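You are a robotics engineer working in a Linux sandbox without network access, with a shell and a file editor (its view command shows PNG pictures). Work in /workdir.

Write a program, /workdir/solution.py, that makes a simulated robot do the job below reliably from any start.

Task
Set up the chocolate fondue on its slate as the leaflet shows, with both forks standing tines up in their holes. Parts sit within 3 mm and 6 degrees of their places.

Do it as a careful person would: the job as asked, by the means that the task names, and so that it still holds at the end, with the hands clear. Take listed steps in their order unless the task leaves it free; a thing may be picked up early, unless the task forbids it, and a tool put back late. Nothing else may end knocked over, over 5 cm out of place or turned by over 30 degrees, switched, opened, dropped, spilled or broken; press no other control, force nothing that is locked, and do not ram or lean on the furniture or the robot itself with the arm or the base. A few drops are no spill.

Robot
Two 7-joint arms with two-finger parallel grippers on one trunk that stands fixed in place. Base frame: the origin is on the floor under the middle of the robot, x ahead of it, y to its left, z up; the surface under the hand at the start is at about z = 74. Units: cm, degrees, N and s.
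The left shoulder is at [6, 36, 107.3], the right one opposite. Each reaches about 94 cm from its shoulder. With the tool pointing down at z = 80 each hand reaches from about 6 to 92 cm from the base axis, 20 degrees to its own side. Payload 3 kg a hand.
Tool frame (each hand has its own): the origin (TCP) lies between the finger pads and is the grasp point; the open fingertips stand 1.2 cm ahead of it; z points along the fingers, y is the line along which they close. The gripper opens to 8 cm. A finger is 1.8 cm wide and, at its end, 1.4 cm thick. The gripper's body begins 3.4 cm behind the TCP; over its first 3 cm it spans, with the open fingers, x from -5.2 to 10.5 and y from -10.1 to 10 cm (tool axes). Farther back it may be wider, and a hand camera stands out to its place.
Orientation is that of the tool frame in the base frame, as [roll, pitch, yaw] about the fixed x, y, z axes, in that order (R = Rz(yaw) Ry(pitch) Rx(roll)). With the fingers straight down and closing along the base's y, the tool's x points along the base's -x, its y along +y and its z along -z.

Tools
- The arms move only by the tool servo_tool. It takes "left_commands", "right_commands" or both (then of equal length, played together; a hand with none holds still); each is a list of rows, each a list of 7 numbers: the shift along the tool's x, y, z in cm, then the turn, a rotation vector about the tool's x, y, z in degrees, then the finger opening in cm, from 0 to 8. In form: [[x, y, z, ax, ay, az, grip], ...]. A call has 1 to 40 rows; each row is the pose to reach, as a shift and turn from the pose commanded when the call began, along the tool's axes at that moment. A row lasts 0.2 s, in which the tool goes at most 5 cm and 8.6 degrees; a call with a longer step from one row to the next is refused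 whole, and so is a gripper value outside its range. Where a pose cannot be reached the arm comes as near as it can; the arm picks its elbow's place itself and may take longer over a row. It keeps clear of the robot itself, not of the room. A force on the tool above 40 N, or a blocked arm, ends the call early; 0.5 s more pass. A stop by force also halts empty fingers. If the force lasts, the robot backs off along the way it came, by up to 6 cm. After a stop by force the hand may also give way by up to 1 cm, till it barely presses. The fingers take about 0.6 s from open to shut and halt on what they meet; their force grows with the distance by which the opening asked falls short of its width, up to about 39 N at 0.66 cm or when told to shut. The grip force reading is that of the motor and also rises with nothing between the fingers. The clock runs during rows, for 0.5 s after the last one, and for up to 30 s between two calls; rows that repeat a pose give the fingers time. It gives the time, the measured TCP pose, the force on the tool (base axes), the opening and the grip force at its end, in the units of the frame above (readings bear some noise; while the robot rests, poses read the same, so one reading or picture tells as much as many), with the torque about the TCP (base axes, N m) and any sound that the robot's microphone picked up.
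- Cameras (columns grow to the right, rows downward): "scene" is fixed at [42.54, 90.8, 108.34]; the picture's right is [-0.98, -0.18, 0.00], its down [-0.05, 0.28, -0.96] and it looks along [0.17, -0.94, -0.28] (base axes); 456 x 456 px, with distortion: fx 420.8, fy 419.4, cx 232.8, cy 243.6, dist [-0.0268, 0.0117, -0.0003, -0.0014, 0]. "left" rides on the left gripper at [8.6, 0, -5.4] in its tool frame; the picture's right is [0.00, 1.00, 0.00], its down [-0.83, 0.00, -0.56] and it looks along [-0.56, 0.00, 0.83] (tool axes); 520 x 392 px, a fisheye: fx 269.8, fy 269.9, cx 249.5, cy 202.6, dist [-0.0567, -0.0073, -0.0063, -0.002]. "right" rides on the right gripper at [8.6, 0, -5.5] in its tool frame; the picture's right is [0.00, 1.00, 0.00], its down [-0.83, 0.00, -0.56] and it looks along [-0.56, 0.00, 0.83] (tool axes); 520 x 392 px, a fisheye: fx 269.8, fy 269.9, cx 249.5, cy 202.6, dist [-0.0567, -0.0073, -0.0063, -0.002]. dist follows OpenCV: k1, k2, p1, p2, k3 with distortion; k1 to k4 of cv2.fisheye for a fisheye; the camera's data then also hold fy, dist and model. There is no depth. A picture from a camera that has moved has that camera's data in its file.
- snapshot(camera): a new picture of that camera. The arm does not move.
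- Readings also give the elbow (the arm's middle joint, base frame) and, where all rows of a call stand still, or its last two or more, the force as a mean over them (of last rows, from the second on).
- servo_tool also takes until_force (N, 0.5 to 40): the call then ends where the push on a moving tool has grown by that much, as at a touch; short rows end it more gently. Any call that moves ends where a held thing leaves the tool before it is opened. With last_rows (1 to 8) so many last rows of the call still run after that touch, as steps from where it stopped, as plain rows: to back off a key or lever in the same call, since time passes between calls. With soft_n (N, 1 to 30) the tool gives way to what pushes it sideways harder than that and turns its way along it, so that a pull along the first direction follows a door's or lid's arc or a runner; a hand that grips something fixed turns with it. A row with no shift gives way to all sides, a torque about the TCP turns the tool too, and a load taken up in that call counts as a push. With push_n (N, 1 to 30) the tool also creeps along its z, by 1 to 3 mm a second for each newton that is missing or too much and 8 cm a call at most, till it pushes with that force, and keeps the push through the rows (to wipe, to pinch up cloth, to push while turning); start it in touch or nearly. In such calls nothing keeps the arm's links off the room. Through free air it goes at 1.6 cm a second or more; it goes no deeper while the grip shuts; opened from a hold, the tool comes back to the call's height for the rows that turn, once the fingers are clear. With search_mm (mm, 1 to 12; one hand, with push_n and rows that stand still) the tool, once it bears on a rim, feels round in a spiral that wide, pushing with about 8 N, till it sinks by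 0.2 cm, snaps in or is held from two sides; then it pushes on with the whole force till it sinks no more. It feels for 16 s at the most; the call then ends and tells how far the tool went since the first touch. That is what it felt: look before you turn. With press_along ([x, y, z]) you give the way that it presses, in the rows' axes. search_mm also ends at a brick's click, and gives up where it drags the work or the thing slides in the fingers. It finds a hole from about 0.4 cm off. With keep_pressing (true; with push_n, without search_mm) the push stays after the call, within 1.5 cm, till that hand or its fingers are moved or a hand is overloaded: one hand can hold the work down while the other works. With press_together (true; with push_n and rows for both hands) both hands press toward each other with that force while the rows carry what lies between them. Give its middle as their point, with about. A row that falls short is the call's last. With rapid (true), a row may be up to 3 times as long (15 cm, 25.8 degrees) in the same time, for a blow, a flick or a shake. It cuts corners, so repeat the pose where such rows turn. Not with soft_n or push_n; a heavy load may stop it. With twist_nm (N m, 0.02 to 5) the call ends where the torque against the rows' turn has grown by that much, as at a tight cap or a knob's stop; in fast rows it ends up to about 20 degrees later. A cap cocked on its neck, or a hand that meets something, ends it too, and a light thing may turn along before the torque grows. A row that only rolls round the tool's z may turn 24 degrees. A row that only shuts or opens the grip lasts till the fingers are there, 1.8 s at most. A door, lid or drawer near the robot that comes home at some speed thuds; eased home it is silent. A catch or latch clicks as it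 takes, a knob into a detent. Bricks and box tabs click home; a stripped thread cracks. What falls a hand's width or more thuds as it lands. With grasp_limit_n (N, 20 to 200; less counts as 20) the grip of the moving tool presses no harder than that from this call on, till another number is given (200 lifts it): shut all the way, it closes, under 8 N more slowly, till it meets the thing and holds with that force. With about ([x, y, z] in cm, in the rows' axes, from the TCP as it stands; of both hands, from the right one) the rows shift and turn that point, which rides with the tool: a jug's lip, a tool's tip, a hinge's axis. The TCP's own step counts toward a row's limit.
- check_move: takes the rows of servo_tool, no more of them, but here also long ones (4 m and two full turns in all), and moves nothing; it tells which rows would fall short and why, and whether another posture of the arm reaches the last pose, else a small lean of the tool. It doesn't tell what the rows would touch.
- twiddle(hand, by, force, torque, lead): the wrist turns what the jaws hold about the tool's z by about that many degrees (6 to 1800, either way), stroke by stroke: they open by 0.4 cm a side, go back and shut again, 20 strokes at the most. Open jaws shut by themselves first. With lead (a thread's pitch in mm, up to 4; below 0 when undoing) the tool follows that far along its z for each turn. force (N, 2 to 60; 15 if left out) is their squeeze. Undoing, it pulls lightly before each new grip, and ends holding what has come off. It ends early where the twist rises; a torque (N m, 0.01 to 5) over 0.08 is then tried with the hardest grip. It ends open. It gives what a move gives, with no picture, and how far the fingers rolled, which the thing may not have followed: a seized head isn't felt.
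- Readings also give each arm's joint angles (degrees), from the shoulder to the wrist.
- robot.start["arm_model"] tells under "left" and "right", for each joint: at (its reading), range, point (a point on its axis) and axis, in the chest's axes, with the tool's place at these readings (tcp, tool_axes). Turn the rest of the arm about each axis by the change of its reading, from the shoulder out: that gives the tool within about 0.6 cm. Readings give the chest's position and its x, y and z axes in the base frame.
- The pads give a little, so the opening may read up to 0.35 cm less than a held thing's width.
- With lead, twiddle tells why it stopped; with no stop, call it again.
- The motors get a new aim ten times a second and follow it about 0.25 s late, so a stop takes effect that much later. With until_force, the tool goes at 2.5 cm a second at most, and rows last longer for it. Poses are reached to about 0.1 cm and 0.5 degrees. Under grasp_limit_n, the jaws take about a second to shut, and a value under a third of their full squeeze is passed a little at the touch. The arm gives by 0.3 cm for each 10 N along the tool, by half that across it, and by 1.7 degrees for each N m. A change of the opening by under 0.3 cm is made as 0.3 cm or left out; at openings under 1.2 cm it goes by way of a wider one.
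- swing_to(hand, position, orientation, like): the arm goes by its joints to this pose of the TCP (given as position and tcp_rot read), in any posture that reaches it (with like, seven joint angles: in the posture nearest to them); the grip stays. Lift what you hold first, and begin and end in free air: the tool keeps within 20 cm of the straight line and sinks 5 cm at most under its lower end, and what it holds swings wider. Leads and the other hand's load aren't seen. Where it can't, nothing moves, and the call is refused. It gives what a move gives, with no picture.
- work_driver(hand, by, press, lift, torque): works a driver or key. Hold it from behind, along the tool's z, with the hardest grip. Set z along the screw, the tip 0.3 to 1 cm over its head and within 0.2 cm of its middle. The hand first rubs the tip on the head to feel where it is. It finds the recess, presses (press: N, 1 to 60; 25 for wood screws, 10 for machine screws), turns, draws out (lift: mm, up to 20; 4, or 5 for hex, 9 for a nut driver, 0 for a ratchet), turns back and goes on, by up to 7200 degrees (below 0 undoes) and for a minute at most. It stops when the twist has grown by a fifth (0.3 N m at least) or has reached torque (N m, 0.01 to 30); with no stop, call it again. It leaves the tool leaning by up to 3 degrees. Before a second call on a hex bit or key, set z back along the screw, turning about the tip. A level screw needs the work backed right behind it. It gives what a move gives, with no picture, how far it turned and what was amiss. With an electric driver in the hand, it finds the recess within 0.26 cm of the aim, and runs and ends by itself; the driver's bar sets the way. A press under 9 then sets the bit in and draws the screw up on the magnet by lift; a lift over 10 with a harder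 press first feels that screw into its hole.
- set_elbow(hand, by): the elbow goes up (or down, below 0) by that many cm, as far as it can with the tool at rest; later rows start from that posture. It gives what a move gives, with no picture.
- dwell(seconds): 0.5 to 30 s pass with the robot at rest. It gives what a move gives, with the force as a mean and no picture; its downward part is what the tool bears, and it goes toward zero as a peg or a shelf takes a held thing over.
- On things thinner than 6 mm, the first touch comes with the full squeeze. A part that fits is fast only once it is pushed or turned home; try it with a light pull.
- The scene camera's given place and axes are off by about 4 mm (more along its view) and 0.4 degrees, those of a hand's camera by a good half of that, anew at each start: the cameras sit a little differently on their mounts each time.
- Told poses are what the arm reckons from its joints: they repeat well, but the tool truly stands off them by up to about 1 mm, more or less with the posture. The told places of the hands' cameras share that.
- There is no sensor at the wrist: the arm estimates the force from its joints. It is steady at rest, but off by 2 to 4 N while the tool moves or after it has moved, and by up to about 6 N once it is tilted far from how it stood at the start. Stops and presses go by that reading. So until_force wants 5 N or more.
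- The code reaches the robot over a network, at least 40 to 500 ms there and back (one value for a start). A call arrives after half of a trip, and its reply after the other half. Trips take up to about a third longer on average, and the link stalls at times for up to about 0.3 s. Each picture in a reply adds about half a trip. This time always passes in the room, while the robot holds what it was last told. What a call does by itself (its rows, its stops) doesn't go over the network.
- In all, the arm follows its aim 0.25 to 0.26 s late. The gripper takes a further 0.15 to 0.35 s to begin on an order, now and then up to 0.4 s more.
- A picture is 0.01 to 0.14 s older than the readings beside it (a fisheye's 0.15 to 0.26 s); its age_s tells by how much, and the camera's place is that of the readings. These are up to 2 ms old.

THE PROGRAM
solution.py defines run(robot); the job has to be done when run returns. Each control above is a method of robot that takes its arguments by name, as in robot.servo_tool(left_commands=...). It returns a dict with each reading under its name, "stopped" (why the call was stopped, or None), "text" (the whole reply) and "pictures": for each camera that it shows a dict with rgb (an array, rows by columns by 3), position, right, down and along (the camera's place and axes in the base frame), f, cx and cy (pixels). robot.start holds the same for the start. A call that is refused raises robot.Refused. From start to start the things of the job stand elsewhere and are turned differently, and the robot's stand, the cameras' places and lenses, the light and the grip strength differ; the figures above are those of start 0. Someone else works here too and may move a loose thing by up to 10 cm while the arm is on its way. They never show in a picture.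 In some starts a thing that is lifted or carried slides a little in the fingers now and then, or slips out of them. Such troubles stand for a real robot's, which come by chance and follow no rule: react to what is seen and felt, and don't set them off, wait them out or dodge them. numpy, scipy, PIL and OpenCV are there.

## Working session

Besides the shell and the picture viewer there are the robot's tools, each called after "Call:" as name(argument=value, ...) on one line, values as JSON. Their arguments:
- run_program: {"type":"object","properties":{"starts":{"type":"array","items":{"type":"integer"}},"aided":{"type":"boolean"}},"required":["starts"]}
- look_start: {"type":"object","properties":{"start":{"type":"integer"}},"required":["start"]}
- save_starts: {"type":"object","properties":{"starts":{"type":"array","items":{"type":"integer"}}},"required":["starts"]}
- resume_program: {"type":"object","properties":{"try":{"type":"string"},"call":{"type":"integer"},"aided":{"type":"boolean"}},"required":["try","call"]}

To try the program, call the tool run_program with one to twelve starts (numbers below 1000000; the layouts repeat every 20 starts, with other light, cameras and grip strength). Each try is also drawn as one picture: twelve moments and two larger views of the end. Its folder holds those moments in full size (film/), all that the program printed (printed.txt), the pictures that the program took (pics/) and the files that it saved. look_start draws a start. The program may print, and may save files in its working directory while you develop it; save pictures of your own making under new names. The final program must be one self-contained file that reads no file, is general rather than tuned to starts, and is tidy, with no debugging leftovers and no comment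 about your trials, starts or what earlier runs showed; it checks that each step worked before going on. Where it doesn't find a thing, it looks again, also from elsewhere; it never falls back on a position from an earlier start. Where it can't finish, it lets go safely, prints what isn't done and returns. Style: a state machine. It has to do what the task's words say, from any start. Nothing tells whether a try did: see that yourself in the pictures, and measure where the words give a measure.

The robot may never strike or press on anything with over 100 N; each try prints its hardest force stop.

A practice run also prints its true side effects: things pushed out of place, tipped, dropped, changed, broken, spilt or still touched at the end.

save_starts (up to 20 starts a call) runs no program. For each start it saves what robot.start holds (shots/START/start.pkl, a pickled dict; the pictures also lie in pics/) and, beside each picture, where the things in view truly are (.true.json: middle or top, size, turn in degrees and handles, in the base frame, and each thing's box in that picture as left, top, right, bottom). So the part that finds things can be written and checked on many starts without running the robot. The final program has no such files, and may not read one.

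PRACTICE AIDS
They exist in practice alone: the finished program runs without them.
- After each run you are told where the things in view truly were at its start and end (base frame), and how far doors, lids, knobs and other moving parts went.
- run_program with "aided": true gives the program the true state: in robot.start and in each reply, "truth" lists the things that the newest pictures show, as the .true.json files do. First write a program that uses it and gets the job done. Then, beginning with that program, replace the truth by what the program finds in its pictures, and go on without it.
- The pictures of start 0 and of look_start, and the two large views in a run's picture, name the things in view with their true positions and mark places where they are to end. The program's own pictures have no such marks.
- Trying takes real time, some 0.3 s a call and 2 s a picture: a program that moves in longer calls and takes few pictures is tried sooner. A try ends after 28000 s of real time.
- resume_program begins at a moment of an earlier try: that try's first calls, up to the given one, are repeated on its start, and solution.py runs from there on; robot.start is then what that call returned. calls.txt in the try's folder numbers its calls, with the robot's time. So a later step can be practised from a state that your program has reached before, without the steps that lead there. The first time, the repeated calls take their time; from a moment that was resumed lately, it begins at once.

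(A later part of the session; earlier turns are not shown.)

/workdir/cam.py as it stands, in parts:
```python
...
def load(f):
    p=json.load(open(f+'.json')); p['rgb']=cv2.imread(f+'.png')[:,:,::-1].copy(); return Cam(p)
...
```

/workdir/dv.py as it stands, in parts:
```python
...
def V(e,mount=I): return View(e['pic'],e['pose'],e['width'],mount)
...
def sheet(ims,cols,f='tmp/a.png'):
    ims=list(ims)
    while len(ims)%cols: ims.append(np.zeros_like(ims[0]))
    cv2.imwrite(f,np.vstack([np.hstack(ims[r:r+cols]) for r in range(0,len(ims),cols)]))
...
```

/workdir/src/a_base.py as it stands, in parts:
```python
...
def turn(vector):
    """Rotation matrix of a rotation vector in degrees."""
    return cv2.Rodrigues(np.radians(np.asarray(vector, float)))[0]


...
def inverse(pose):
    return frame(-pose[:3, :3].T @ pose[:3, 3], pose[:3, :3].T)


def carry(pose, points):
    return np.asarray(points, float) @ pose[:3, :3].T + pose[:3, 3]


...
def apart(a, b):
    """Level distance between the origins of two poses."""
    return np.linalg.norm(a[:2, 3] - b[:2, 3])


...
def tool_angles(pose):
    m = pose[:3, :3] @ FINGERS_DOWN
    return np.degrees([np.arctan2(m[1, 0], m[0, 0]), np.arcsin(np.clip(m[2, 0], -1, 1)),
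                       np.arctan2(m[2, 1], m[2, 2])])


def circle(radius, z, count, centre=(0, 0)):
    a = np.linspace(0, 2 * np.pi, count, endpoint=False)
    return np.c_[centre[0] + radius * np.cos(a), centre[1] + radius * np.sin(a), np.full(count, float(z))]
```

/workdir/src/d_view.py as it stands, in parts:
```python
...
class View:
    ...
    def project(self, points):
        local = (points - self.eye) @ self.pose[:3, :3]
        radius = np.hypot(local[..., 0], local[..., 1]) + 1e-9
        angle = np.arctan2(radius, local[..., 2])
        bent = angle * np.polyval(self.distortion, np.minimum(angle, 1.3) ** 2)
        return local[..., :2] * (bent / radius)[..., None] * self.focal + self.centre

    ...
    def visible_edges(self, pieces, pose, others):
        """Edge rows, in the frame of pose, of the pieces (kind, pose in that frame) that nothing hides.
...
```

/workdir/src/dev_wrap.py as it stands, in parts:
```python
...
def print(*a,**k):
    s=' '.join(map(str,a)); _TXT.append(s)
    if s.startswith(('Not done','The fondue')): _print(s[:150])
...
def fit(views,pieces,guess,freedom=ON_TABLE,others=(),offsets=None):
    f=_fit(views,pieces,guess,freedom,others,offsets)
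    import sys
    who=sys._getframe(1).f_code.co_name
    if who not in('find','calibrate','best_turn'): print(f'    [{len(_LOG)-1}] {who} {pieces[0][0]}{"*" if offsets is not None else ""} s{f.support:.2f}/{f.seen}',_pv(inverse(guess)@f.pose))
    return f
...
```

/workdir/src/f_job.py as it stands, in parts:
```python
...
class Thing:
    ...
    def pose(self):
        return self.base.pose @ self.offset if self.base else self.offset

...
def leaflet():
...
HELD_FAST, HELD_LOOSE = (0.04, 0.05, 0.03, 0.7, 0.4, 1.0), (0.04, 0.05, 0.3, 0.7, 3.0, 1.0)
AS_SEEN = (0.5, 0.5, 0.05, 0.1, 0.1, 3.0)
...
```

Call:
run_program(starts=[101,103,104,105,106,107,108,109], aided=true)

```text
start 101: the program ran to its end; ended at 461 s after 240 calls; force stops 0; side effects: none; picture: runs/008_start101/film.png
truly, at the start (base frame, cm): fondue slate middle [61.0, 1.1, 75.0], turned 158.0 degrees; warmer leg middle [66.4, -15.9, 79.6], turned -118.0 degrees; warmer leg middle [63.8, -20.9, 79.6], turned -118.0 degrees; warmer leg middle [60.3, -15.8, 79.6], turned -118.0 degrees; fondue fork middle [71.3, -18.5, 83.3], turned -118.0 degrees; fondue fork middle [68.7, -23.5, 83.3], turned -118.0 degrees; warmer candle middle [81.7, -0.9, 74.9], turned 73.0 degrees; warmer ring middle [55.4, 20.8, 74.5], turned -115.0 degrees; fondue pot middle [76.0, 20.9, 76.9], turned 86.0 degrees; grooved post middle [71.0, -42.4, 82.1], turned 90.0 degrees; fork holder middle [65.1, -18.4, 75.3], turned -118.0 degrees; grooved post middle [76.0, -38.4, 82.1], turned 180.0 degrees; grooved post middle [81.0, -42.4, 82.1], turned 90.0 degrees; post holder middle [78.5, -40.4, 75.2], turned -90.0 degrees; grooved post middle [86.0, -38.4, 82.1], turned 90.0 degrees;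 chimney cap middle [68.3, -51.8, 75.0], turned -90.0 degrees
truly, at the end (base frame, cm): fondue slate middle [61.0, 1.1, 75.0], turned 158.0 degrees; warmer leg middle [68.6, -1.9, 79.0], turned -126.0 degrees; warmer leg middle [63.6, 4.3, 79.0], turned 173.0 degrees; warmer leg middle [60.7, -3.1, 79.0], turned -51.0 degrees; fondue fork middle [52.0, 0.9, 82.7], turned 158.0 degrees; fondue fork middle [60.0, 6.6, 81.6], turned 142.0 degrees; warmer candle middle [64.3, -0.2, 76.3], turned 128.0 degrees; warmer ring middle [64.3, -0.3, 82.5], turned -82.0 degrees; fondue pot middle [65.4, 2.0, 85.2], turned 158.0 degrees; grooved post middle [71.0, -42.4, 82.1], turned 90.0 degrees; grooved post middle [76.0, -38.4, 82.1], turned 180.0 degrees; fork holder middle [65.1, -18.4, 75.3], turned -118.0 degrees
The fondue is set up.

start 103: the program ran to its end; ended at 527 s after 246 calls; force stops 0; side effects: none; picture: runs/008_start103/film.png
truly, at the start (base frame, cm): fondue slate middle [72.3, -0.5, 75.0], turned 156.0 degrees; warmer leg middle [66.8, -20.3, 79.6], turned -65.0 degrees; warmer leg middle [69.2, -25.3, 79.6], turned -65.0 degrees; warmer leg middle [63.0, -25.1, 79.6], turned -65.0 degrees; fondue fork middle [71.8, -17.9, 83.3], turned -65.0 degrees; fondue fork middle [74.2, -23.0, 83.3], turned -65.0 degrees; warmer candle middle [52.0, 1.4, 74.9], turned 66.0 degrees; warmer ring middle [60.5, 18.2, 74.5], turned -92.0 degrees; fondue pot middle [77.0, 18.7, 76.9], turned -92.0 degrees; fork holder middle [68.0, -22.8, 75.3], turned -65.0 degrees; grooved post middle [71.0, -47.4, 82.1], turned 90.0 degrees; grooved post middle [76.0, -43.4, 82.1], turned 180.0 degrees
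truly, at the end (base frame, cm): fondue slate middle [72.3, -0.5, 75.0], turned 156.0 degrees; warmer leg middle [75.0, 2.6, 79.0], turned 6.0 degrees; warmer leg middle [79.7, -3.8, 79.0], turned -99.0 degrees; warmer leg middle [71.8, -4.6, 79.0], turned -39.0 degrees; fondue fork middle [63.3, -0.3, 82.7], turned 156.0 degrees; fondue fork middle [66.1, 6.0, 82.7], turned 156.0 degrees; warmer candle middle [75.6, -1.9, 76.3], turned -167.0 degrees; warmer ring middle [75.6, -1.9, 82.5], turned -84.0 degrees; fondue pot middle [76.7, 0.6, 85.2], turned 157.0 degrees; grooved post middle [71.0, -47.4, 82.1], turned 90.0 degrees; fork holder middle [68.0, -22.9, 75.3], turned -65.0 degrees
The fondue is set up.

start 104: the program ran to its end; ended at 509 s after 283 calls; force stops 0; side effects: none; picture: runs/008_start104/film.png
truly, at the start (base frame, cm): fondue slate middle [72.2, -1.1, 75.0], turned -7.0 degrees; warmer leg middle [57.3, -16.2, 79.6], turned -88.0 degrees; warmer leg middle [57.5, -21.8, 79.6], turned -88.0 degrees; warmer leg middle [51.9, -19.3, 79.6], turned -88.0 degrees; fondue fork middle [62.8, -16.0, 83.3], turned -88.0 degrees; fondue fork middle [63.0, -21.6, 83.3], turned -88.0 degrees; warmer candle middle [55.6, -2.5, 74.9], turned 71.0 degrees; warmer ring middle [53.7, 26.2, 74.5], turned -52.0 degrees; fondue pot middle [72.3, 18.0, 76.9], turned 171.0 degrees; grooved post middle [66.0, -42.4, 82.1], turned 90.0 degrees; grooved post middle [71.0, -38.4, 82.1], turned 180.0 degrees; fork holder middle [57.4, -19.0, 75.3], turned -88.0 degrees; grooved post middle [76.0, -42.4, 82.1], turned 90.0 degrees; post holder middle [73.5, -40.4, 75.2], turned -90.0 degrees; grooved post middle [81.0, -38.4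, 82.1], turned 90.0 degrees; chimney cap middle [63.3, -51.8, 75.0], turned -90.0 degrees
truly, at the end (base frame, cm): fondue slate middle [72.2, -1.1, 75.0], turned -7.0 degrees; warmer leg middle [64.2, -0.2, 79.0], turned -127.0 degrees; warmer leg middle [70.5, -4.9, 79.0], turned -157.0 degrees; warmer leg middle [71.5, 3.0, 79.0], turned -130.0 degrees; fondue fork middle [80.9, 1.4, 82.7], turned -7.0 degrees; fondue fork middle [80.0, -5.5, 82.7], turned 174.0 degrees; warmer candle middle [68.7, -0.7, 76.3], turned 66.0 degrees; warmer ring middle [68.8, -0.7, 82.5], turned -127.0 degrees; fondue pot middle [68.5, -3.4, 85.2], turned -9.0 degrees; grooved post middle [66.0, -42.4, 82.1], turned 90.0 degrees; fork holder middle [57.3, -19.2, 75.3], turned -87.0 degrees; grooved post middle [71.0, -38.4, 82.1], turned 180.0 degrees; chimney cap middle [63.3, -51.8, 75.0], turned -90.0 degrees; grooved post middle [76.0, -42.4, 82.1], turned 90.0 degrees
The fondue is set up.

start 105: the program ran to its end; ended at 425 s after 254 calls; force stops 0; side effects: none; picture: runs/008_start105/film.png
truly, at the start (base frame, cm): fondue slate middle [59.1, 2.3, 75.0], turned -3.0 degrees; warmer leg middle [70.4, -20.4, 79.6], turned -99.0 degrees; warmer leg middle [69.6, -26.0, 79.6], turned -99.0 degrees; warmer leg middle [64.6, -22.4, 79.6], turned -99.0 degrees; fondue fork middle [75.9, -21.3, 83.3], turned -99.0 degrees; fondue fork middle [75.0, -26.8, 83.3], turned -99.0 degrees; warmer candle middle [55.1, -15.9, 74.9], turned -109.0 degrees; warmer ring middle [51.7, 21.2, 74.5], turned -90.0 degrees; fondue pot middle [72.1, 22.5, 76.9], turned -94.0 degrees; fork holder middle [70.0, -23.2, 75.3], turned -99.0 degrees;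 grooved post middle [71.0, -47.4, 82.1], turned 90.0 degrees; grooved post middle [76.0, -43.4, 82.1], turned 180.0 degrees; grooved post middle [81.0, -47.4, 82.1], turned 90.0 degrees; post holder middle [78.5, -45.4, 75.2], turned -90.0 degrees; chimney cap middle [68.3, -56.8, 75.0], turned -90.0 degrees; grooved post middle [86.0, -43.4, 82.1], turned 90.0 degrees
truly, at the end (base frame, cm): fondue slate middle [59.1, 2.3, 75.0], turned -3.0 degrees; warmer leg middle [51.0, 2.8, 79.0], turned 87.0 degrees; warmer leg middle [57.7, -1.6, 79.0], turned -19.0 degrees; warmer leg middle [58.2, 6.4, 79.0], turned -48.0 degrees; fondue fork middle [67.6, 5.4, 82.7], turned 177.0 degrees; fondue fork middle [67.2, -1.6, 82.7], turned 177.0 degrees; warmer candle middle [55.7, 2.6, 76.3], turned -98.0 degrees; warmer ring middle [55.7, 2.6, 82.5], turned -123.0 degrees; fondue pot middle [55.6, -0.1, 85.2], turned -2.0 degrees; grooved post middle [71.0, -47.4, 82.1], turned 90.0 degrees
The fondue is set up.

start 106: the program ran to its end; ended at 390 s after 225 calls; force stops 0; side effects: none; picture: runs/008_start106/film.png
truly, at the start (base frame, cm): fondue slate middle [65.3, 2.6, 75.0], turned 23.0 degrees; warmer leg middle [66.7, -16.3, 79.6], turned -80.0 degrees; warmer leg middle [67.6, -21.8, 79.6], turned -80.0 degrees; warmer leg middle [61.7, -20.0, 79.6], turned -80.0 degrees; fondue fork middle [72.1, -15.4, 83.3], turned -80.0 degrees; fondue fork middle [73.0, -20.9, 83.3], turned -80.0 degrees; warmer candle middle [48.2, -17.8, 74.9], turned -8.0 degrees; warmer ring middle [55.6, 26.0, 74.5], turned 90.0 degrees; fondue pot middle [72.9, 22.1, 76.9], turned -107.0 degrees; grooved post middle [66.0, -42.4, 82.1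], turned 90.0 degrees; grooved post middle [71.0, -38.4, 82.1], turned 180.0 degrees; fork holder middle [67.2, -19.1, 75.3], turned -80.0 degrees; grooved post middle [76.0, -42.4, 82.1], turned 90.0 degrees; chimney cap middle [63.3, -51.8, 75.0], turned -90.0 degrees; post holder middle [73.5, -40.4, 75.2], turned -90.0 degrees; grooved post middle [81.0, -38.4, 82.1], turned 90.0 degrees
truly, at the end (base frame, cm): fondue slate middle [65.3, 2.6, 75.0], turned 23.0 degrees; warmer leg middle [57.9, -0.5, 79.0], turned -157.0 degrees; warmer leg middle [65.8, -1.5, 79.0], turned -67.0 degrees; warmer leg middle [62.7, 5.8, 79.0], turned -156.0 degrees; fondue fork middle [71.6, 9.1, 82.7], turned -157.0 degrees; fondue fork middle [74.3, 2.6, 82.7], turned -157.0 degrees; warmer candle middle [62.1, 1.2, 76.3], turned 16.0 degrees; warmer ring middle [62.0, 1.3, 82.5], turned 23.0 degrees; fondue pot middle [63.3, -1.1, 85.2], turned 27.0 degrees; grooved post middle [66.0, -42.4, 82.1], turned 90.0 degrees; grooved post middle [71.0, -38.4, 82.1], turned 180.0 degrees; chimney cap middle [63.3, -51.8, 75.0], turned -90.0 degrees
The fondue is set up.

start 107: the program ran to its end; ended at 423 s after 232 calls; force stops 0; side effects: none; picture: runs/008_start107/film.png
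truly, at the start (base frame, cm): fondue slate middle [69.0, 2.5, 75.0], turned -8.0 degrees; warmer leg middle [64.4, -19.2, 79.6], turned -63.0 degrees; warmer leg middle [67.0, -24.2, 79.6], turned -63.0 degrees; warmer leg middle [60.8, -24.2, 79.6], turned -63.0 degrees; fondue fork middle [69.3, -16.7, 83.3], turned -63.0 degrees; fondue fork middle [71.9, -21.6, 83.3], turned -63.0 degrees; warmer candle middle [47.6, 4.0, 74.9], turned 143.0 degrees; warmer ring middle [50.3, 21.1, 74.5], turned 90.0 degrees; fondue pot middle [64.1, 21.4, 76.9], turned -176.0 degrees; grooved post middle [66.0, -42.4, 82.1], turned 90.0 degrees; grooved post middle [71.0, -38.4, 82.1], turned 180.0 degrees; fork holder middle [65.7, -21.7, 75.3], turned -63.0 degrees; grooved post middle [76.0, -42.4, 82.1], turned 90.0 degrees; post holder middle [73.5, -40.4, 75.2], turned -90.0 degrees; grooved post middle [81.0, -38.4, 82.1], turned 90.0 degrees; chimney cap middle [63.3, -51.8, 75.0], turned -90.0 degrees
truly, at the end (base frame, cm): fondue slate middle [69.0, 2.5, 75.0], turned -8.0 degrees; warmer leg middle [67.3, -1.3, 79.0], turned -128.0 degrees; warmer leg middle [60.9, 3.6, 79.0], turned -38.0 degrees; warmer leg middle [68.3, 6.6, 79.0], turned -52.0 degrees; fondue fork middle [77.7, 4.8, 82.7], turned -8.0 degrees; fondue fork middle [83.5, -3.4, 79.6], turned 134.0 degrees; warmer candle middle [65.5, 2.9, 76.3], turned 133.0 degrees; warmer ring middle [65.6, 3.0, 82.5], turned 113.0 degrees; fondue pot middle [65.3, 0.5, 85.2], turned -8.0 degrees; grooved post middle [66.0, -42.4, 82.1], turned 90.0 degrees; grooved post middle [71.0, -38.4, 82.1], turned 180.0 degrees; chimney cap middle [63.3, -51.8, 75.0], turned -90.0 degrees; fork holder middle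 [65.8, -21.7, 75.3], turned -62.0 degrees; grooved post middle [76.0, -42.4, 82.1], turned 90.0 degrees
The fondue is set up.

start 108: the program ran to its end; ended at 475 s after 266 calls; force stops 0; side effects: none; picture: runs/008_start108/film.png
truly, at the start (base frame, cm): fondue slate middle [74.0, 5.0, 75.0], turned -158.0 degrees; warmer leg middle [60.5, -12.5, 79.6], turned -113.0 degrees; warmer leg middle [58.4, -17.7, 79.6], turned -113.0 degrees; warmer leg middle [54.4, -13.0, 79.6], turned -113.0 degrees; fondue fork middle [65.6, -14.7, 83.3], turned -113.0 degrees; fondue fork middle [63.4, -19.8, 83.3], turned -113.0 degrees; warmer candle middle [82.6, 22.1, 74.9], turned 119.0 degrees; warmer ring middle [50.9, 11.6, 74.5], turned 158.0 degrees; fondue pot middle [65.5, 29.3, 76.9], turned -76.0 degrees; fork holder middle [59.4, -15.1, 75.3], turned -113.0 degrees; grooved post middle [76.0, -33.4, 82.1], turned 180.0 degrees; grooved post middle [71.0, -37.4, 82.1], turned 90.0 degrees; grooved post middle [81.0, -37.4, 82.1], turned 90.0 degrees; grooved post middle [86.0, -33.4, 82.1], turned 90.0 degrees; post holder middle [78.5, -35.4, 75.2], turned -90.0 degrees; lamp roof middle [88.5, -22.2, 77.3], turned -92.0 degrees
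truly, at the end (base frame, cm): fondue slate middle [74.0, 5.0, 75.0], turned -158.0 degrees; warmer leg middle [81.5, 8.1, 79.0], turned -83.0 degrees; warmer leg middle [73.6, 9.2, 79.0], turned -173.0 degrees; warmer leg middle [76.7, 1.8, 79.0], turned -141.0 degrees; fondue fork middle [67.7, -1.4, 82.7], turned -157.0 degrees; fondue fork middle [65.0, 5.1, 82.7], turned -158.0 degrees; warmer candle middle [77.3, 6.3, 76.3], turned 66.0 degrees; warmer ring middle [77.3, 6.3, 82.5], turned 82.0 degrees; fondue pot middle [76.3, 8.7, 85.2], turned -158.0 degrees; grooved post middle [71.0, -37.4, 82.1], turned 90.0 degrees; fork holder middle [59.5, -15.1, 75.3], turned -113.0 degrees; grooved post middle [76.0, -33.4, 82.1], turned 180.0 degrees; chimney cap middle [68.3, -46.8, 75.0], turned -90.0 degrees
The fondue is set up.

start 109: the program ran to its end; ended at 463 s after 231 calls; force stops 0; side effects: none; picture: runs/008_start109/film.png
truly, at the start (base frame, cm): fondue slate middle [62.9, 2.3, 75.0], turned -92.0 degrees; warmer leg middle [62.6, -13.8, 79.6], turned -86.0 degrees; warmer leg middle [63.0, -19.4, 79.6], turned -86.0 degrees; warmer leg middle [57.3, -17.0, 79.6], turned -86.0 degrees; fondue fork middle [68.1, -13.5, 83.3], turned -86.0 degrees; fondue fork middle [68.5, -19.0, 83.3], turned -86.0 degrees; warmer candle middle [75.9, 9.3, 74.9], turned 48.0 degrees; warmer ring middle [50.5, 22.8, 74.5], turned 138.0 degrees; fondue pot middle [70.8, 25.1, 76.9], turned 136.0 degrees; fork holder middle [62.8, -16.6, 75.3], turned -86.0 degrees; grooved post middle [71.0, -38.4, 82.1], turned 180.0 degrees; grooved post middle [66.0, -42.4, 82.1], turned 90.0 degrees; grooved post middle [76.0, -42.4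, 82.1], turned 90.0 degrees; grooved post middle [81.0, -38.4, 82.1], turned 90.0 degrees; post holder middle [73.5, -40.4, 75.2], turned -90.0 degrees; lamp roof middle [83.5, -27.2, 77.3], turned -92.0 degrees
truly, at the end (base frame, cm): fondue slate middle [62.9, 2.3, 75.0], turned -92.0 degrees; warmer leg middle [63.2, 10.3, 79.0], turned -153.0 degrees; warmer leg middle [58.9, 3.6, 79.0], turned 163.0 degrees; warmer leg middle [66.9, 3.3, 79.0], turned -124.0 degrees; fondue fork middle [66.0, -6.2, 82.7], turned -92.0 degrees; fondue fork middle [59.0, -5.9, 82.7], turned -92.0 degrees; warmer candle middle [63.1, 5.7, 76.3], turned 19.0 degrees; warmer ring middle [63.0, 5.7, 82.5], turned 147.0 degrees; fondue pot middle [60.3, 5.8, 85.2], turned -91.0 degrees; grooved post middle [66.0, -42.4, 82.1], turned 90.0 degrees; grooved post middle [71.0, -38.4, 82.1], turned 180.0 degrees; chimney cap middle [63.3, -51.8, 75.0], turned -90.0 degrees; fork holder middle [62.8, -16.7, 75.3], turned -86.0 degrees
The fondue is set up.
```

```bash
cd /workdir && cat > an.py <<'E'
import sys,glob,re
exec(open('dv.py').read())
def TT(e): t=e['truth']; return (t['things'] if isinstance(t,dict) else t) or []
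H={'leg':3.9,'fork':8.1,'candle':.9,'ring':.5,'pot':2.85}
for d in sorted(sum([glob.glob(f'runs/{a}*') for a in sys.argv[1:]],[])):
    L=pickle.load(open(d+'/log.pkl','rb')); txt=open(d+'/dev.txt').read().split('\n')
    print('==',d,len(L),'pics; lowers',sum('lower' in l for l in txt))
    for i,l in enumerate(txt):
        if any(w in l for w in('SETBACK','STOP','SOUND','cpu','Not done')): print('   ',[x for x in txt[:i] if x[:1]!=' '][-1],'|',l.strip()[:110])
        if 'lower' in l:
            v=[float(x) for x in re.findall(r'-?\d+\.\d*',l)]
            if abs(v[5])>.3 or 'False' in l: print('   ',[x for x in txt[:i] if x[:1]!=' '][-1],'|',l.strip())
    if not L[0]['truth']: continue
    last=None
    for k,e in enumerate(L):
        if e['tag'] in('lift','align','insert') :
            if e['tag']=='lift': hold=e['hold']; last=np.zeros(3)
            c=carry(e['pose']@hold,(0,-2.6 if e['kind']=='pot' else 0,H[e['kind']]))
            ts=[t for t in TT(e) if t['name'].endswith(e['kind'])]
            if not ts: continue
            t=min(ts,key=lambda t:np.linalg.norm(t['centre']-c)); dd=(t['centre']-c)@e['pose'][:3,:3]
            if np.linalg.norm(dd-last)>.25: print(f"    [{k}] {e['tag']} {e['kind']} true offset in tool",dd,'tilt',t['tilt'],'w',e['width']); last=dd
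E
python an.py 008
```

```text
== runs/008_start101 75 pics; lowers 9
    insert fork 1 t389.4 | lower True [ 0.   -0.02  1.64] -> [0.03 0.02 0.66] [1.0, -0.1, -0.9]
    [45] align ring true offset in tool [-0.12 -0.06  0.27] tilt 0 w 2.78
== runs/008_start103 81 pics; lowers 9
    insert leg 1 t142.3 | lower True [0.03 0.03 1.13] -> [0.   0.02 0.81] [0.5, 1.2, 0.1]
    approach pot t329.1 | SETBACK the pot isn't where it was
    insert fork 2 t505.2 | lower True [-0.01 -0.06  1.63] -> [ 0.04 -0.   -0.41] [-1.3, 1.0, 1.0]
    [61] lift pot true offset in tool [ 0.19  0.17 -0.05] tilt 2 w 0.38
== runs/008_start104 86 pics; lowers 15
    insert leg 1 t123.0 | lower True [0.01 0.01 1.07] -> [-0.01  0.01  0.81] [-0.3, -0.7, -0.5]
    insert leg 1 t129.0 | lower True [0.02 0.04 1.06] -> [-0.02  0.01  0.9 ] [0.2, 1.0, 0.3]
    insert leg 1 t134.6 | lower True [ 0.08 -0.08  1.15] -> [ 0.02 -0.06  0.92] [0.1, 1.2, 0.7]
    insert leg 2 t191.7 | lower True [-0.04  0.01  1.17] -> [ 0.01 -0.    0.78] [0.0, 2.4, 0.1]
    insert leg 3 t248.9 | lower True [-0.02  0.05  1.17] -> [0.02 0.06 0.86] [1.6, -0.3, 1.0]
    insert leg 3 t260.3 | lower True [ 0.03 -0.01  1.18] -> [-0.03 -0.    0.81] [0.9, 0.0, 0.6]
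    insert leg 3 t271.6 | lower True [ 0.14 -0.    1.14] -> [0.17 0.01 0.94] [-0.2, 1.0, -0.3]
    [69] align pot true offset in tool [-0.09  0.25 -0.06] tilt 1 w 0.39
== runs/008_start105 79 pics; lowers 9
    insert leg 2 t156.0 | lower True [-0.02 -0.02  1.2 ] -> [0.1  0.02 0.82] [-0.2, -0.2, -0.1]
    approach ring t225.2 | SETBACK the ring has moved
    approach ring t245.5 | SETBACK the ring has moved
== runs/008_start106 73 pics; lowers 8
    [53] lift pot true offset in tool [-0.12  0.21  1.48] tilt 2 w 0.6
    [54] align pot true offset in tool [-0.29  0.27  1.83] tilt 2 w 0.55
== runs/008_start107 74 pics; lowers 9
    insert leg 1 t116.8 | lower True [ 0.02 -0.01  1.13] -> [0.01 0.   0.76] [-1.3, 0.5, 0.2]
== runs/008_start108 88 pics; lowers 13
    insert candle t71.0 | lower True [0.   0.04 0.86] -> [-0.01  0.04  0.53] [-0.5, 0.8, 1.6]
    insert candle t80.8 | lower True [0.   0.02 0.87] -> [-0.04  0.01  0.5 ] [0.1, 1.3, 0.9]
    insert candle t86.7 | lower True [ 0.09 -0.01  0.87] -> [ 0.09 -0.01  0.56] [0.1, 0.4, 1.2]
    insert leg 1 t138.5 | lower True [-0.02  0.03  1.14] -> [-0.01 -0.01  0.67] [-0.1, -0.1, 0.7]
    insert leg 2 t186.1 | lower True [ 0.06 -0.02  1.15] -> [ 0.02 -0.03  0.75] [-1.4, 0.9, 0.6]
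    approach ring t257.7 | SETBACK the ring has moved
    approach ring t284.8 | SETBACK the ring has moved
== runs/008_start109 77 pics; lowers 10
    insert fork 1 t382.3 | lower True [-0.    0.05  1.6 ] -> [0.01 0.03 1.25] [-0.3, -0.9, 0.9]
    insert fork 2 t432.3 | lower True [ 0.03 -0.02  1.64] -> [ 0.03 -0.04  1.22] [-0.6, -0.4, 0.3]
```

```bash
cd /workdir && for s in 101 107; do echo == $s; sed -n '/^lift fork 1/,$p' runs/008_start$s/dev.txt | grep -v "relocate\|^carry\|^release\|^grasp" | cut -c1-130; done; grep mounts runs/008*/dev.txt
```

```text
== 101
lift fork 1 t373.6
    [60] measure_hold fork s0.94/33 [ 0.   -0.    0.    0.05  0.05  0.  ]
    [60] measure_hold fork* s0.63/41 [ 0.01  0.    1.49 -0.14 -7.7  -0.01]
align fork 1 t382.4
    [61] measure_hold fork s0.84/59 [-0.02  0.01 -0.   -0.19 -0.35 -0.  ]
    [61] measure_hold fork* s0.83/59 [ 0.    0.01  0.17 -0.18 -1.97 -0.  ]
    [61] measure_slate slate s0.98/101 [-0.01 -0.01  0.02 -0.   -0.   -0.02]
    [62] measure_hold fork s0.78/59 [ 0.    0.01 -0.   -0.08  0.18  0.  ]
    [62] measure_hold fork* s0.88/59 [-0.01  0.01 -0.17 -0.06  0.55  0.  ]
    [62] measure_slate slate s0.90/99 [ 0.02  0.03  0.01 -0.   -0.   -0.05]
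    [63] measure_hold fork s0.73/59 [-0.01 -0.01 -0.   -0.   -0.12  0.  ]
    [63] measure_hold fork* s0.91/48 [ 0.   -0.    0.87  0.16 -5.22  0.01]
    [63] measure_slate slate s0.92/111 [ 0.   -0.    0.01 -0.   -0.    0.08]
insert fork 1 t389.4
    lower True [ 0.   -0.02  1.64] -> [0.03 0.02 0.66] [1.0, -0.1, -0.9]
    [64] measure_hold fork s0.83/44 [-0.   -0.   -0.    0.08 -0.01  0.01]
    [64] measure_hold fork* s0.96/59 [-0.01 -0.02 -0.76 -0.    3.75 -0.01]
align fork 1 t398.7
    [65] measure_hold fork s0.96/59 [ 0.    0.   -0.    0.13  0.16  0.01]
    [65] measure_hold fork* s0.93/59 [ 0.   -0.   -0.09  0.14  0.36  0.  ]
    [65] measure_slate slate s0.98/91 [-0.02  0.    0.   -0.   -0.    0.02]
insert fork 1 t398.7
    lower True [-0.01  0.    1.71] -> [-0.02 -0.02  0.05] [1.5, 0.9, -0.5]
    [66] measure_hold fork s0.86/40 [-0.01 -0.   -0.   -0.06 -0.16 -0.01]
    [66] measure_hold fork* s0.93/40 [-0.    0.    0.25 -0.11 -2.09 -0.01]
check fork 1 t411.4
    [67] measure_slate slate s0.91/104 [ 0.02 -0.01  0.   -0.   -0.   -0.07]
    [67] check fork s0.96/44 [-0.03  0.01  0.    0.42 -0.16 -0.  ]
    truth [([52.1, 0.9, 82.7], 158.0, 0, [74.6, 90.8])] [52.1   0.85 74.6 ]
choose fork 1 t411.4
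    plan right [ 68.76 -23.48  75.2 ] [62.12  0.    0.  ] [-21.68   0.     0.  ] 0.4
approach fork 2 t411.4
    width 0.21
lift fork 2 t428.4
    [70] measure_hold fork s0.80/59 [-0.01 -0.01 -0.    0.16 -0.24 -0.01]
    [70] measure_hold fork* s0.73/48 [ 0.01 -0.    1.65  0.24 -3.02  0.  ]
align fork 2 t438.9
    [71] measure_hold fork s0.65/59 [-0.01  0.   -0.   -0.3  -0.16 -0.01]
    [71] measure_hold fork* s0.82/61 [-0.    0.01  1.23 -0.04 -3.18  0.01]
    [71] measure_slate slate s0.94/84 [-0.02  0.03  0.01 -0.   -0.   -0.07]
    [72] measure_hold fork s0.63/61 [ 0.01  0.01  0.   -0.27  0.38 -0.03]
    [72] measure_hold fork* s0.69/61 [-0.    0.    0.04 -0.33  0.59 -0.04]
    [72] measure_slate slate s0.84/86 [ 0.02 -0.01  0.01  0.   -0.    0.09]
insert fork 2 t441.3
    lower True [-0.03  0.09  1.7 ] -> [-0.04  0.08  0.13] [0.8, 0.4, 0.0]
    [73] measure_hold fork s0.66/42 [0.   0.   0.   0.01 0.01 0.  ]
    [73] measure_hold fork* s0.67/44 [ 0.    0.   -0.61  0.09  0.07  0.02]
check fork 2 t456.2
    [74] measure_slate slate s0.92/73 [-0.01  0.01 -0.    0.   -0.    0.01]
    [74] check fork s0.47/44 [ 0.04  0.02 -0.03  0.4   0.69  0.01]
    truth [] [54.69  7.32 74.6 ]
choose fork 2 t456.2
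park  t456.2
The fondue is set up.
== 107
lift fork 1 t349.3
    [62] measure_hold fork s0.75/61 [-0.    0.01  0.   -0.06 -0.07  0.03]
    [62] measure_hold fork* s0.68/61 [ 0.    0.01  1.01 -0.01 -1.23  0.  ]
align fork 1 t356.0
    [63] measure_hold fork s0.87/61 [ 0.   -0.01  0.   -0.01 -0.03  0.  ]
    [63] measure_hold fork* s0.89/61 [ 0.    0.01  0.21  0.08 -0.82 -0.04]
    [63] measure_slate slate s0.98/78 [-0.08 -0.07  0.   -0.   -0.    0.06]
    [64] measure_hold fork s0.88/61 [-0.    0.01 -0.    0.01 -0.03 -0.01]
    [64] measure_hold fork* s0.76/48 [ 0.    0.01  1.21  0.04 -1.42 -0.02]
    [64] measure_slate slate s0.93/76 [ 0.02  0.01 -0.   -0.    0.   -0.06]
insert fork 1 t358.0
    lower True [-0.03  0.04  1.62] -> [-0.03  0.03  0.  ] [0.0, -0.7, 1.6]
    [65] measure_hold fork s0.90/42 [ 0.01  0.    0.    0.16  0.14 -0.09]
    [65] measure_hold fork* s0.87/42 [ 0.    0.    0.09  0.1  -1.87 -0.05]
check fork 1 t371.8
    [66] measure_slate slate s0.99/73 [ 0.01 -0.03  0.   -0.   -0.    0.26]
    [66] check fork s0.98/44 [ 0.01 -0.04 -0.05  0.03 -0.24  0.  ]
    truth [([77.7, 4.8, 82.7], -8.0, 0, [74.6, 90.8])] [77.7  4.8 74.6]
choose fork 1 t371.8
    plan right [ 71.99 -21.63  75.2 ] [117.88   8.     0.  ] [-7.39  8.    0.  ] 1.6
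approach fork 2 t337.4
    width 0.18
lift fork 2 t393.6
    [69] measure_hold fork s0.94/59 [-0.   -0.03 -0.   -0.12 -0.02  0.04]
    [69] measure_hold fork* s0.81/61 [ 0.01 -0.02  1.1  -0.07 -1.53  0.02]
align fork 2 t402.8
    [70] measure_hold fork s0.61/59 [-0.01 -0.   -0.   -0.04 -0.33  0.  ]
    [70] measure_hold fork* s0.72/61 [-0.   -0.01  1.09 -0.18 -2.04  0.05]
    [70] measure_slate slate s0.98/61 [ 0.07  0.07  0.   -0.   -0.   -0.23]
    [71] measure_hold fork s0.65/61 [-0.    0.   -0.   -0.13 -0.08  0.02]
    [71] measure_hold fork* s0.64/63 [ 0.    0.01  0.34 -0.12 -0.86  0.01]
    [71] measure_slate slate s0.97/67 [ 0.01  0.01  0.   -0.   -0.   -0.07]
insert fork 2 t404.8
    lower True [-0.05  0.03  1.64] -> [0.03 0.03 0.3 ] [-4.0, -0.3, 0.7]
    [72] measure_hold fork s0.77/44 [ 0.01  0.    0.   -0.04  0.07  0.01]
    [72] measure_hold fork* s0.72/40 [ 0.01  0.    1.29  0.04 -4.72 -0.01]
check fork 2 t418.5
    [73] measure_slate slate s0.98/64 [-0.02 -0.   -0.    0.    0.   -0.02]
    [73] check fork s0.54/44 [-0.06 -0.01  0.02  0.06 -0.66 -0.  ]
    truth [] [76.84 -2.12 74.6 ]
choose fork 2 t418.5
park  t418.5
The fondue is set up.
runs/008_start101/dev.txt:    mounts [-0.06  0.01  0.51  0.13  0.03  0.02] [ 0.05  0.11 -0.31 -0.09  0.19  0.09]
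runs/008_start103/dev.txt:    mounts [ 0.14  0.23 -0.31 -0.18  0.13  0.05] [-0.02 -0.03  0.01 -0.1   0.05  0.07]
runs/008_start103/dev.txt:    mounts [ 0.14  0.23 -0.31 -0.18  0.13  0.05] [-0.02 -0.03  0.01 -0.1   0.05  0.07]
runs/008_start104/dev.txt:    mounts [-0.09  0.14  0.28 -0.23 -0.05 -0.01] [ 0.07 -0.04 -0.37  0.15  0.03 -0.03]
runs/008_start105/dev.txt:    mounts [-0.09  0.13  0.4  -0.06  0.08  0.06] [0.07 0.01 0.02 0.21 0.1  0.08]
runs/008_start106/dev.txt:    mounts [ 0.14 -0.07 -0.29 -0.03  0.01 -0.02] [-0.03 -0.09  0.13  0.16  0.16  0.05]
runs/008_start107/dev.txt:    mounts [-0.02  0.03 -0.15 -0.04  0.13  0.1 ] [-0.   -0.03 -0.11 -0.24 -0.27 -0.13]
runs/008_start108/dev.txt:    mounts [ 0.19  0.1  -0.07 -0.15  0.11  0.05] [ 0.09  0.17  0.12  0.06 -0.01 -0.01]
runs/008_start109/dev.txt:    mounts [-0.09  0.09  0.19  0.03 -0.06 -0.02] [-0.04 -0.16 -0.18  0.08  0.17  0.09]
```

```bash
cd /workdir && cat >> dv.py <<'E'

def LD(r):
    import glob
    return pickle.load(open(glob.glob(f'runs/{r[0]:03d}_start{r[1]}')[0]+'/log.pkl','rb'))
def OT(e): return [(a,p) for i,(a,p,_) in enumerate(e['world']) if i!=e['part'] and p is not None]
def crop(v,P,pts,size=(220,560),margin=8,g=.6):
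    px=v.project(carry(P,pts)); c=(px.max(0)+px.min(0))/2; sc=min(np.array(size)/(np.ptp(px,axis=0)+margin))
    M=np.array([[-sc,0,size[0]/2+sc*c[0]],[0,-sc,size[1]/2+sc*c[1]]])
    return cv2.warpAffine((255*(v.rgb/255)**g).astype(np.uint8),M,size,flags=cv2.INTER_CUBIC)[:,:,::-1].copy(),M
def dots(im,M,px,col=(0,255,0)):
    for p in px: cv2.circle(im,tuple(((M@[*p,1])*16).astype(int).tolist()),16,col,-1,cv2.LINE_AA,4)
E
python - <<'E'
exec(open('dv.py').read())
ims=[]
for r,ks in (((8,101),(61,62,63,71)),((8,107),(63,70)),((8,109),None),((8,103),None)):
    L=LD(r)
    for k,e in enumerate(L):
        if e['tag']=='lift': hold=e['hold']
        if (ks and k in ks) or (not ks and e['tag']=='align' and e['kind']=='fork' and L[k-1]['tag']=='lift'):
            v=V(e,e['mount']); P=e['pose']@hold
            im,M=crop(v,P,[(0,0,-2),(0,0,9)],(180,520)); 
            a=im.copy(); rows=v.visible_edges([('fork',I)],P,[]); dots(a,M,v.project(carry(P,rows[:,:3]))); cv2.putText(a,f'{r[1]}:{k}',(3,14),0,.45,(255,255,0),1)
            im2,M=crop(v,P,[(0,0,9),(0.5,0,16.5),(-.5,0,16.5)],(180,420)); dots(im2,M,v.project(carry(P,[(0,.3,z) for z in range(10,17)])))
            ims.append(np.vstack([im2,a]))
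sheet(ims,10)
E
```

```text
(no output)
```

View /workdir/tmp/a.png

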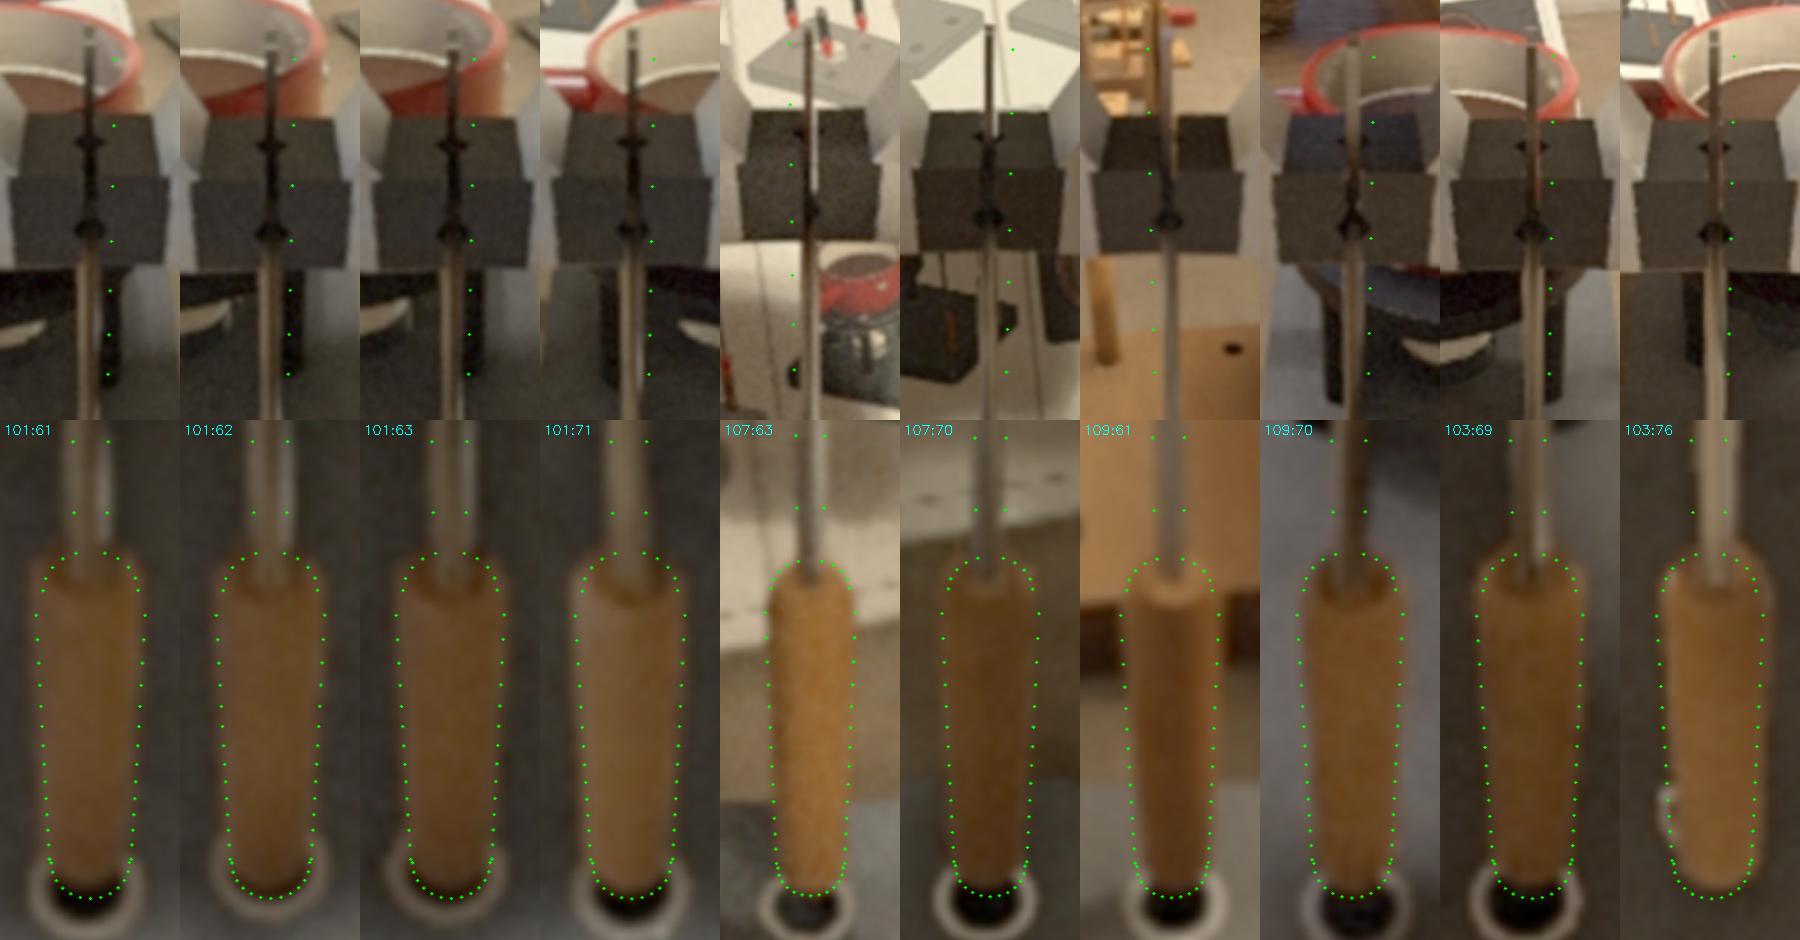

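```bash
cd /workdir && cat > t15.py <<'E'
exec(open('dv.py').read()); exec(open('src/f_job.py').read())
import sys
run_=int(sys.argv[1])
seats=leaflet()
for s in map(int,sys.argv[2:]):
    L=LD((run_,s)); print('==',s)
    for k,e in enumerate(L):
        if e['tag']=='lift': hold=e['hold']
        if e['tag']=='insert' and e['kind'] in('leg','fork','candle'):
            v=V(e,e['mount']); S=e['world'][0][1]; oth=OT(e)
            fs=fit([v],[('slate',I)],S,AS_SEEN,[(a,p) for a,p,_ in e['world'][1:]])
            fh=fit([v],[(e['kind'],hold)],e['pose'],HELD_FAST,oth); P=fh.pose@hold; P0=e['pose']@hold
            seat=min((fs.pose@st.seat for st in seats if st.kind==e['kind']),key=lambda q:apart(q,P))
            R=turn((0,0,tool_angles(e['pose'])[0])); pe=e['world'][e['part']][1]
            print(k,e['kind'],e['hand'][0],'IN ' if L[k+1]['tag']=='check' else 'rim','lean',round(tool_angles(e['pose'])[1]),'fit',(P[:3,3]-seat[:3,3])@R,'prior',(P0[:3,3]-seat[:3,3])@R,'slate moved',(carry(fs.pose@inverse(S),seat[:3,3])-seat[:3,3])@R,round(fh.support,2),round(fs.support,2))
E
python t15.py 8 103 104 105 108 109
```

```text
== 103
15 candle l IN  lean 7 fit [ 0.05  0.07 -0.05] prior [ 0.04  0.09 -0.07] slate moved [ 0.   -0.01  0.04] 0.94 0.98
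23 leg r rim lean 2 fit [0.09 0.04 0.79] prior [0.11 0.05 0.79] slate moved [-0.01  0.02  0.01] 0.85 0.96
25 leg r IN  lean 1 fit [ 0.09  0.05 -0.02] prior [ 0.1   0.07 -0.03] slate moved [-0.   -0.    0.04] 0.86 0.97
33 leg r IN  lean 15 fit [ 0.05 -0.02 -0.04] prior [ 0.04  0.03 -0.05] slate moved [0.07 0.03 0.03] 0.51 0.88
41 leg r IN  lean 9 fit [ 0.09 -0.04  0.  ] prior [0.11 0.06 0.01] slate moved [ 0.   -0.    0.01] 0.59 0.99
71 fork r IN  lean 0 fit [ 0.02 -0.01  0.01] prior [-0.02  0.03  0.01] slate moved [-0.01 -0.03  0.01] 0.7 0.9
79 fork r IN  lean -1 fit [-0.14 -0.01 -0.01] prior [-0.16  0.05 -0.01] slate moved [ 0.03 -0.03  0.01] 0.77 0.93
== 104
14 candle l IN  lean -1 fit [ 0.03 -0.02 -0.01] prior [ 0.03  0.04 -0.02] slate moved [ 0.01 -0.01  0.02] 0.94 0.95
22 leg l rim lean 0 fit [0.01 0.03 0.79] prior [-0.05  0.04  0.76] slate moved [0.01 0.02 0.02] 0.72 0.99
24 leg l rim lean 0 fit [0.01 0.04 0.85] prior [-0.02  0.08  0.82] slate moved [-0.01 -0.02  0.  ] 0.81 0.99
26 leg l rim lean 0 fit [ 0.05 -0.04  0.89] prior [ 0.01 -0.    0.86] slate moved [-0.   -0.01 -0.01] 0.83 0.99
28 leg l IN  lean 0 fit [-0.06 -0.02  0.02] prior [-0.06  0.04 -0.  ] slate moved [ 0.01 -0.    0.  ] 0.86 0.98
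36 leg l rim lean 8 fit [ 0.01 -0.01  0.75] prior [0.01 0.04 0.75] slate moved [-0.02  0.   -0.  ] 0.95 0.95
38 leg l IN  lean 8 fit [ 0.01 -0.    0.01] prior [ 0.    0.04 -0.02] slate moved [-0.01  0.02  0.02] 0.97 0.92
46 leg l rim lean 15 fit [0.01 0.06 0.82] prior [-0.01  0.13  0.81] slate moved [-0.    0.02  0.02] 0.78 0.97
48 leg l rim lean 14 fit [-0.05 -0.01  0.79] prior [-0.07  0.07  0.78] slate moved [ 0.02  0.02 -0.  ] 0.79 0.99
50 leg l rim lean 14 fit [0.15 0.01 0.91] prior [0.14 0.1  0.9 ] slate moved [-0.01 -0.    0.01] 0.75 0.98
52 leg l IN  lean 14 fit [-0.06  0.    0.  ] prior [-0.09  0.1  -0.03] slate moved [ 0.01 -0.    0.01] 0.81 0.99
77 fork l IN  lean 16 fit [ 0.23 -0.06  0.02] prior [0.24 0.09 0.02] slate moved [-0.02  0.01  0.  ] 0.67 0.75
84 fork r IN  lean 8 fit [-0.    0.01 -0.  ] prior [-0.03  0.11 -0.  ] slate moved [-0.01 -0.01 -0.01] 0.83 0.91
== 105
14 candle l IN  lean -8 fit [-0.04  0.07 -0.03] prior [-0.02  0.06 -0.02] slate moved [-0.03  0.01  0.  ] 0.96 0.99
22 leg r IN  lean 0 fit [ 0.09  0.01 -0.01] prior [ 0.1   0.03 -0.  ] slate moved [-0.01  0.03  0.02] 0.77 0.96
30 leg r rim lean 15 fit [ 0.11 -0.01  0.79] prior [ 0.12 -0.04  0.8 ] slate moved [-0.01  0.02  0.02] 0.67 0.88
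32 leg r IN  lean 15 fit [ 0.1   0.   -0.02] prior [ 0.11 -0.05 -0.02] slate moved [0.01 0.03 0.03] 0.61 0.71
40 leg r IN  lean 9 fit [ 0.16  0.02 -0.  ] prior [ 0.17 -0.04  0.02] slate moved [-0.01  0.01  0.04] 0.7 0.81
70 fork r IN  lean 0 fit [-0.21  0.06 -0.05] prior [-0.21  0.07 -0.05] slate moved [ 0.02 -0.   -0.  ] 0.68 0.94
77 fork r IN  lean 0 fit [ 0.   -0.02 -0.02] prior [ 0.02  0.01 -0.02] slate moved [0.01 0.01 0.01] 0.6 0.93
== 108
14 candle l rim lean 8 fit [-0.02  0.03  0.55] prior [-0.03  0.02  0.54] slate moved [ 0.01  0.   -0.02] 0.88 0.89
16 candle l rim lean 8 fit [-0.03  0.02  0.53] prior [-0.06  0.02  0.51] slate moved [ 0.01 -0.03 -0.01] 0.92 0.91
18 candle l rim lean 8 fit [ 0.09 -0.02  0.58] prior [ 0.08 -0.03  0.57] slate moved [ 0.    0.   -0.02] 0.93 0.89
20 candle l IN  lean 8 fit [-0.05 -0.04  0.01] prior [-0.08 -0.05 -0.02] slate moved [ 0.   -0.02  0.01] 1.0 0.86
28 leg l rim lean 9 fit [ 0.02 -0.03  0.62] prior [ 0.01 -0.05  0.63] slate moved [ 0.03  0.08 -0.01] 0.51 0.97
30 leg l IN  lean 9 fit [ 0.06 -0.03 -0.12] prior [ 0.06 -0.05 -0.11] slate moved [-0.01 -0.01  0.01] 0.71 0.95
38 leg l rim lean 15 fit [ 0.03 -0.    0.77] prior [ 0.04 -0.07  0.77] slate moved [-0.03  0.05 -0.02] 0.58 0.9
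40 leg l IN  lean 15 fit [ 0.01 -0.01  0.01] prior [ 0.   -0.04 -0.  ] slate moved [-0.02  0.02 -0.02] 0.6 0.82
48 leg l IN  lean 8 fit [-0.   -0.03  0.01] prior [ 0.01 -0.04  0.02] slate moved [-0.01  0.02 -0.01] 0.79 0.91
79 fork r IN  lean 0 fit [-0.01 -0.02 -0.02] prior [ 0.01 -0.04 -0.02] slate moved [0.02 0.02 0.01] 0.91 0.94
86 fork r IN  lean -1 fit [-0.04 -0.   -0.02] prior [-0.05 -0.09 -0.02] slate moved [-0.01  0.    0.01] 0.78 0.89
== 109
14 candle l IN  lean -1 fit [ 0.01  0.02 -0.06] prior [-0.01  0.03 -0.07] slate moved [ 0.01 -0.    0.06] 0.5 0.91
22 leg l IN  lean 0 fit [ 0.04  0.01 -0.02] prior [ 0.02 -0.   -0.05] slate moved [0.   0.01 0.06] 0.91 0.85
30 leg l IN  lean 8 fit [0.02 0.02 0.  ] prior [-0.01 -0.   -0.04] slate moved [0.02 0.03 0.04] 0.9 0.88
38 leg l IN  lean 15 fit [-0.09  0.02 -0.02] prior [-0.12 -0.   -0.04] slate moved [ 0.01 -0.    0.04] 0.64 0.65
63 fork l rim lean 8 fit [-0.06  0.01  1.24] prior [-0.07  0.12  1.24] slate moved [-0.02 -0.    0.01] 0.76 0.92
65 fork l IN  lean 8 fit [-0.08  0.02 -0.01] prior [-0.09  0.15 -0.01] slate moved [-0.02  0.02  0.01] 0.74 0.96
72 fork r rim lean -2 fit [-0.21 -0.01  1.41] prior [-0.28 -0.03  1.41] slate moved [0.02 0.   0.  ] 0.99 0.89
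75 fork r IN  lean 0 fit [0.07 0.01 0.02] prior [ 0.09 -0.    0.02] slate moved [ 0.02 -0.   -0.  ] 0.99 0.95
```

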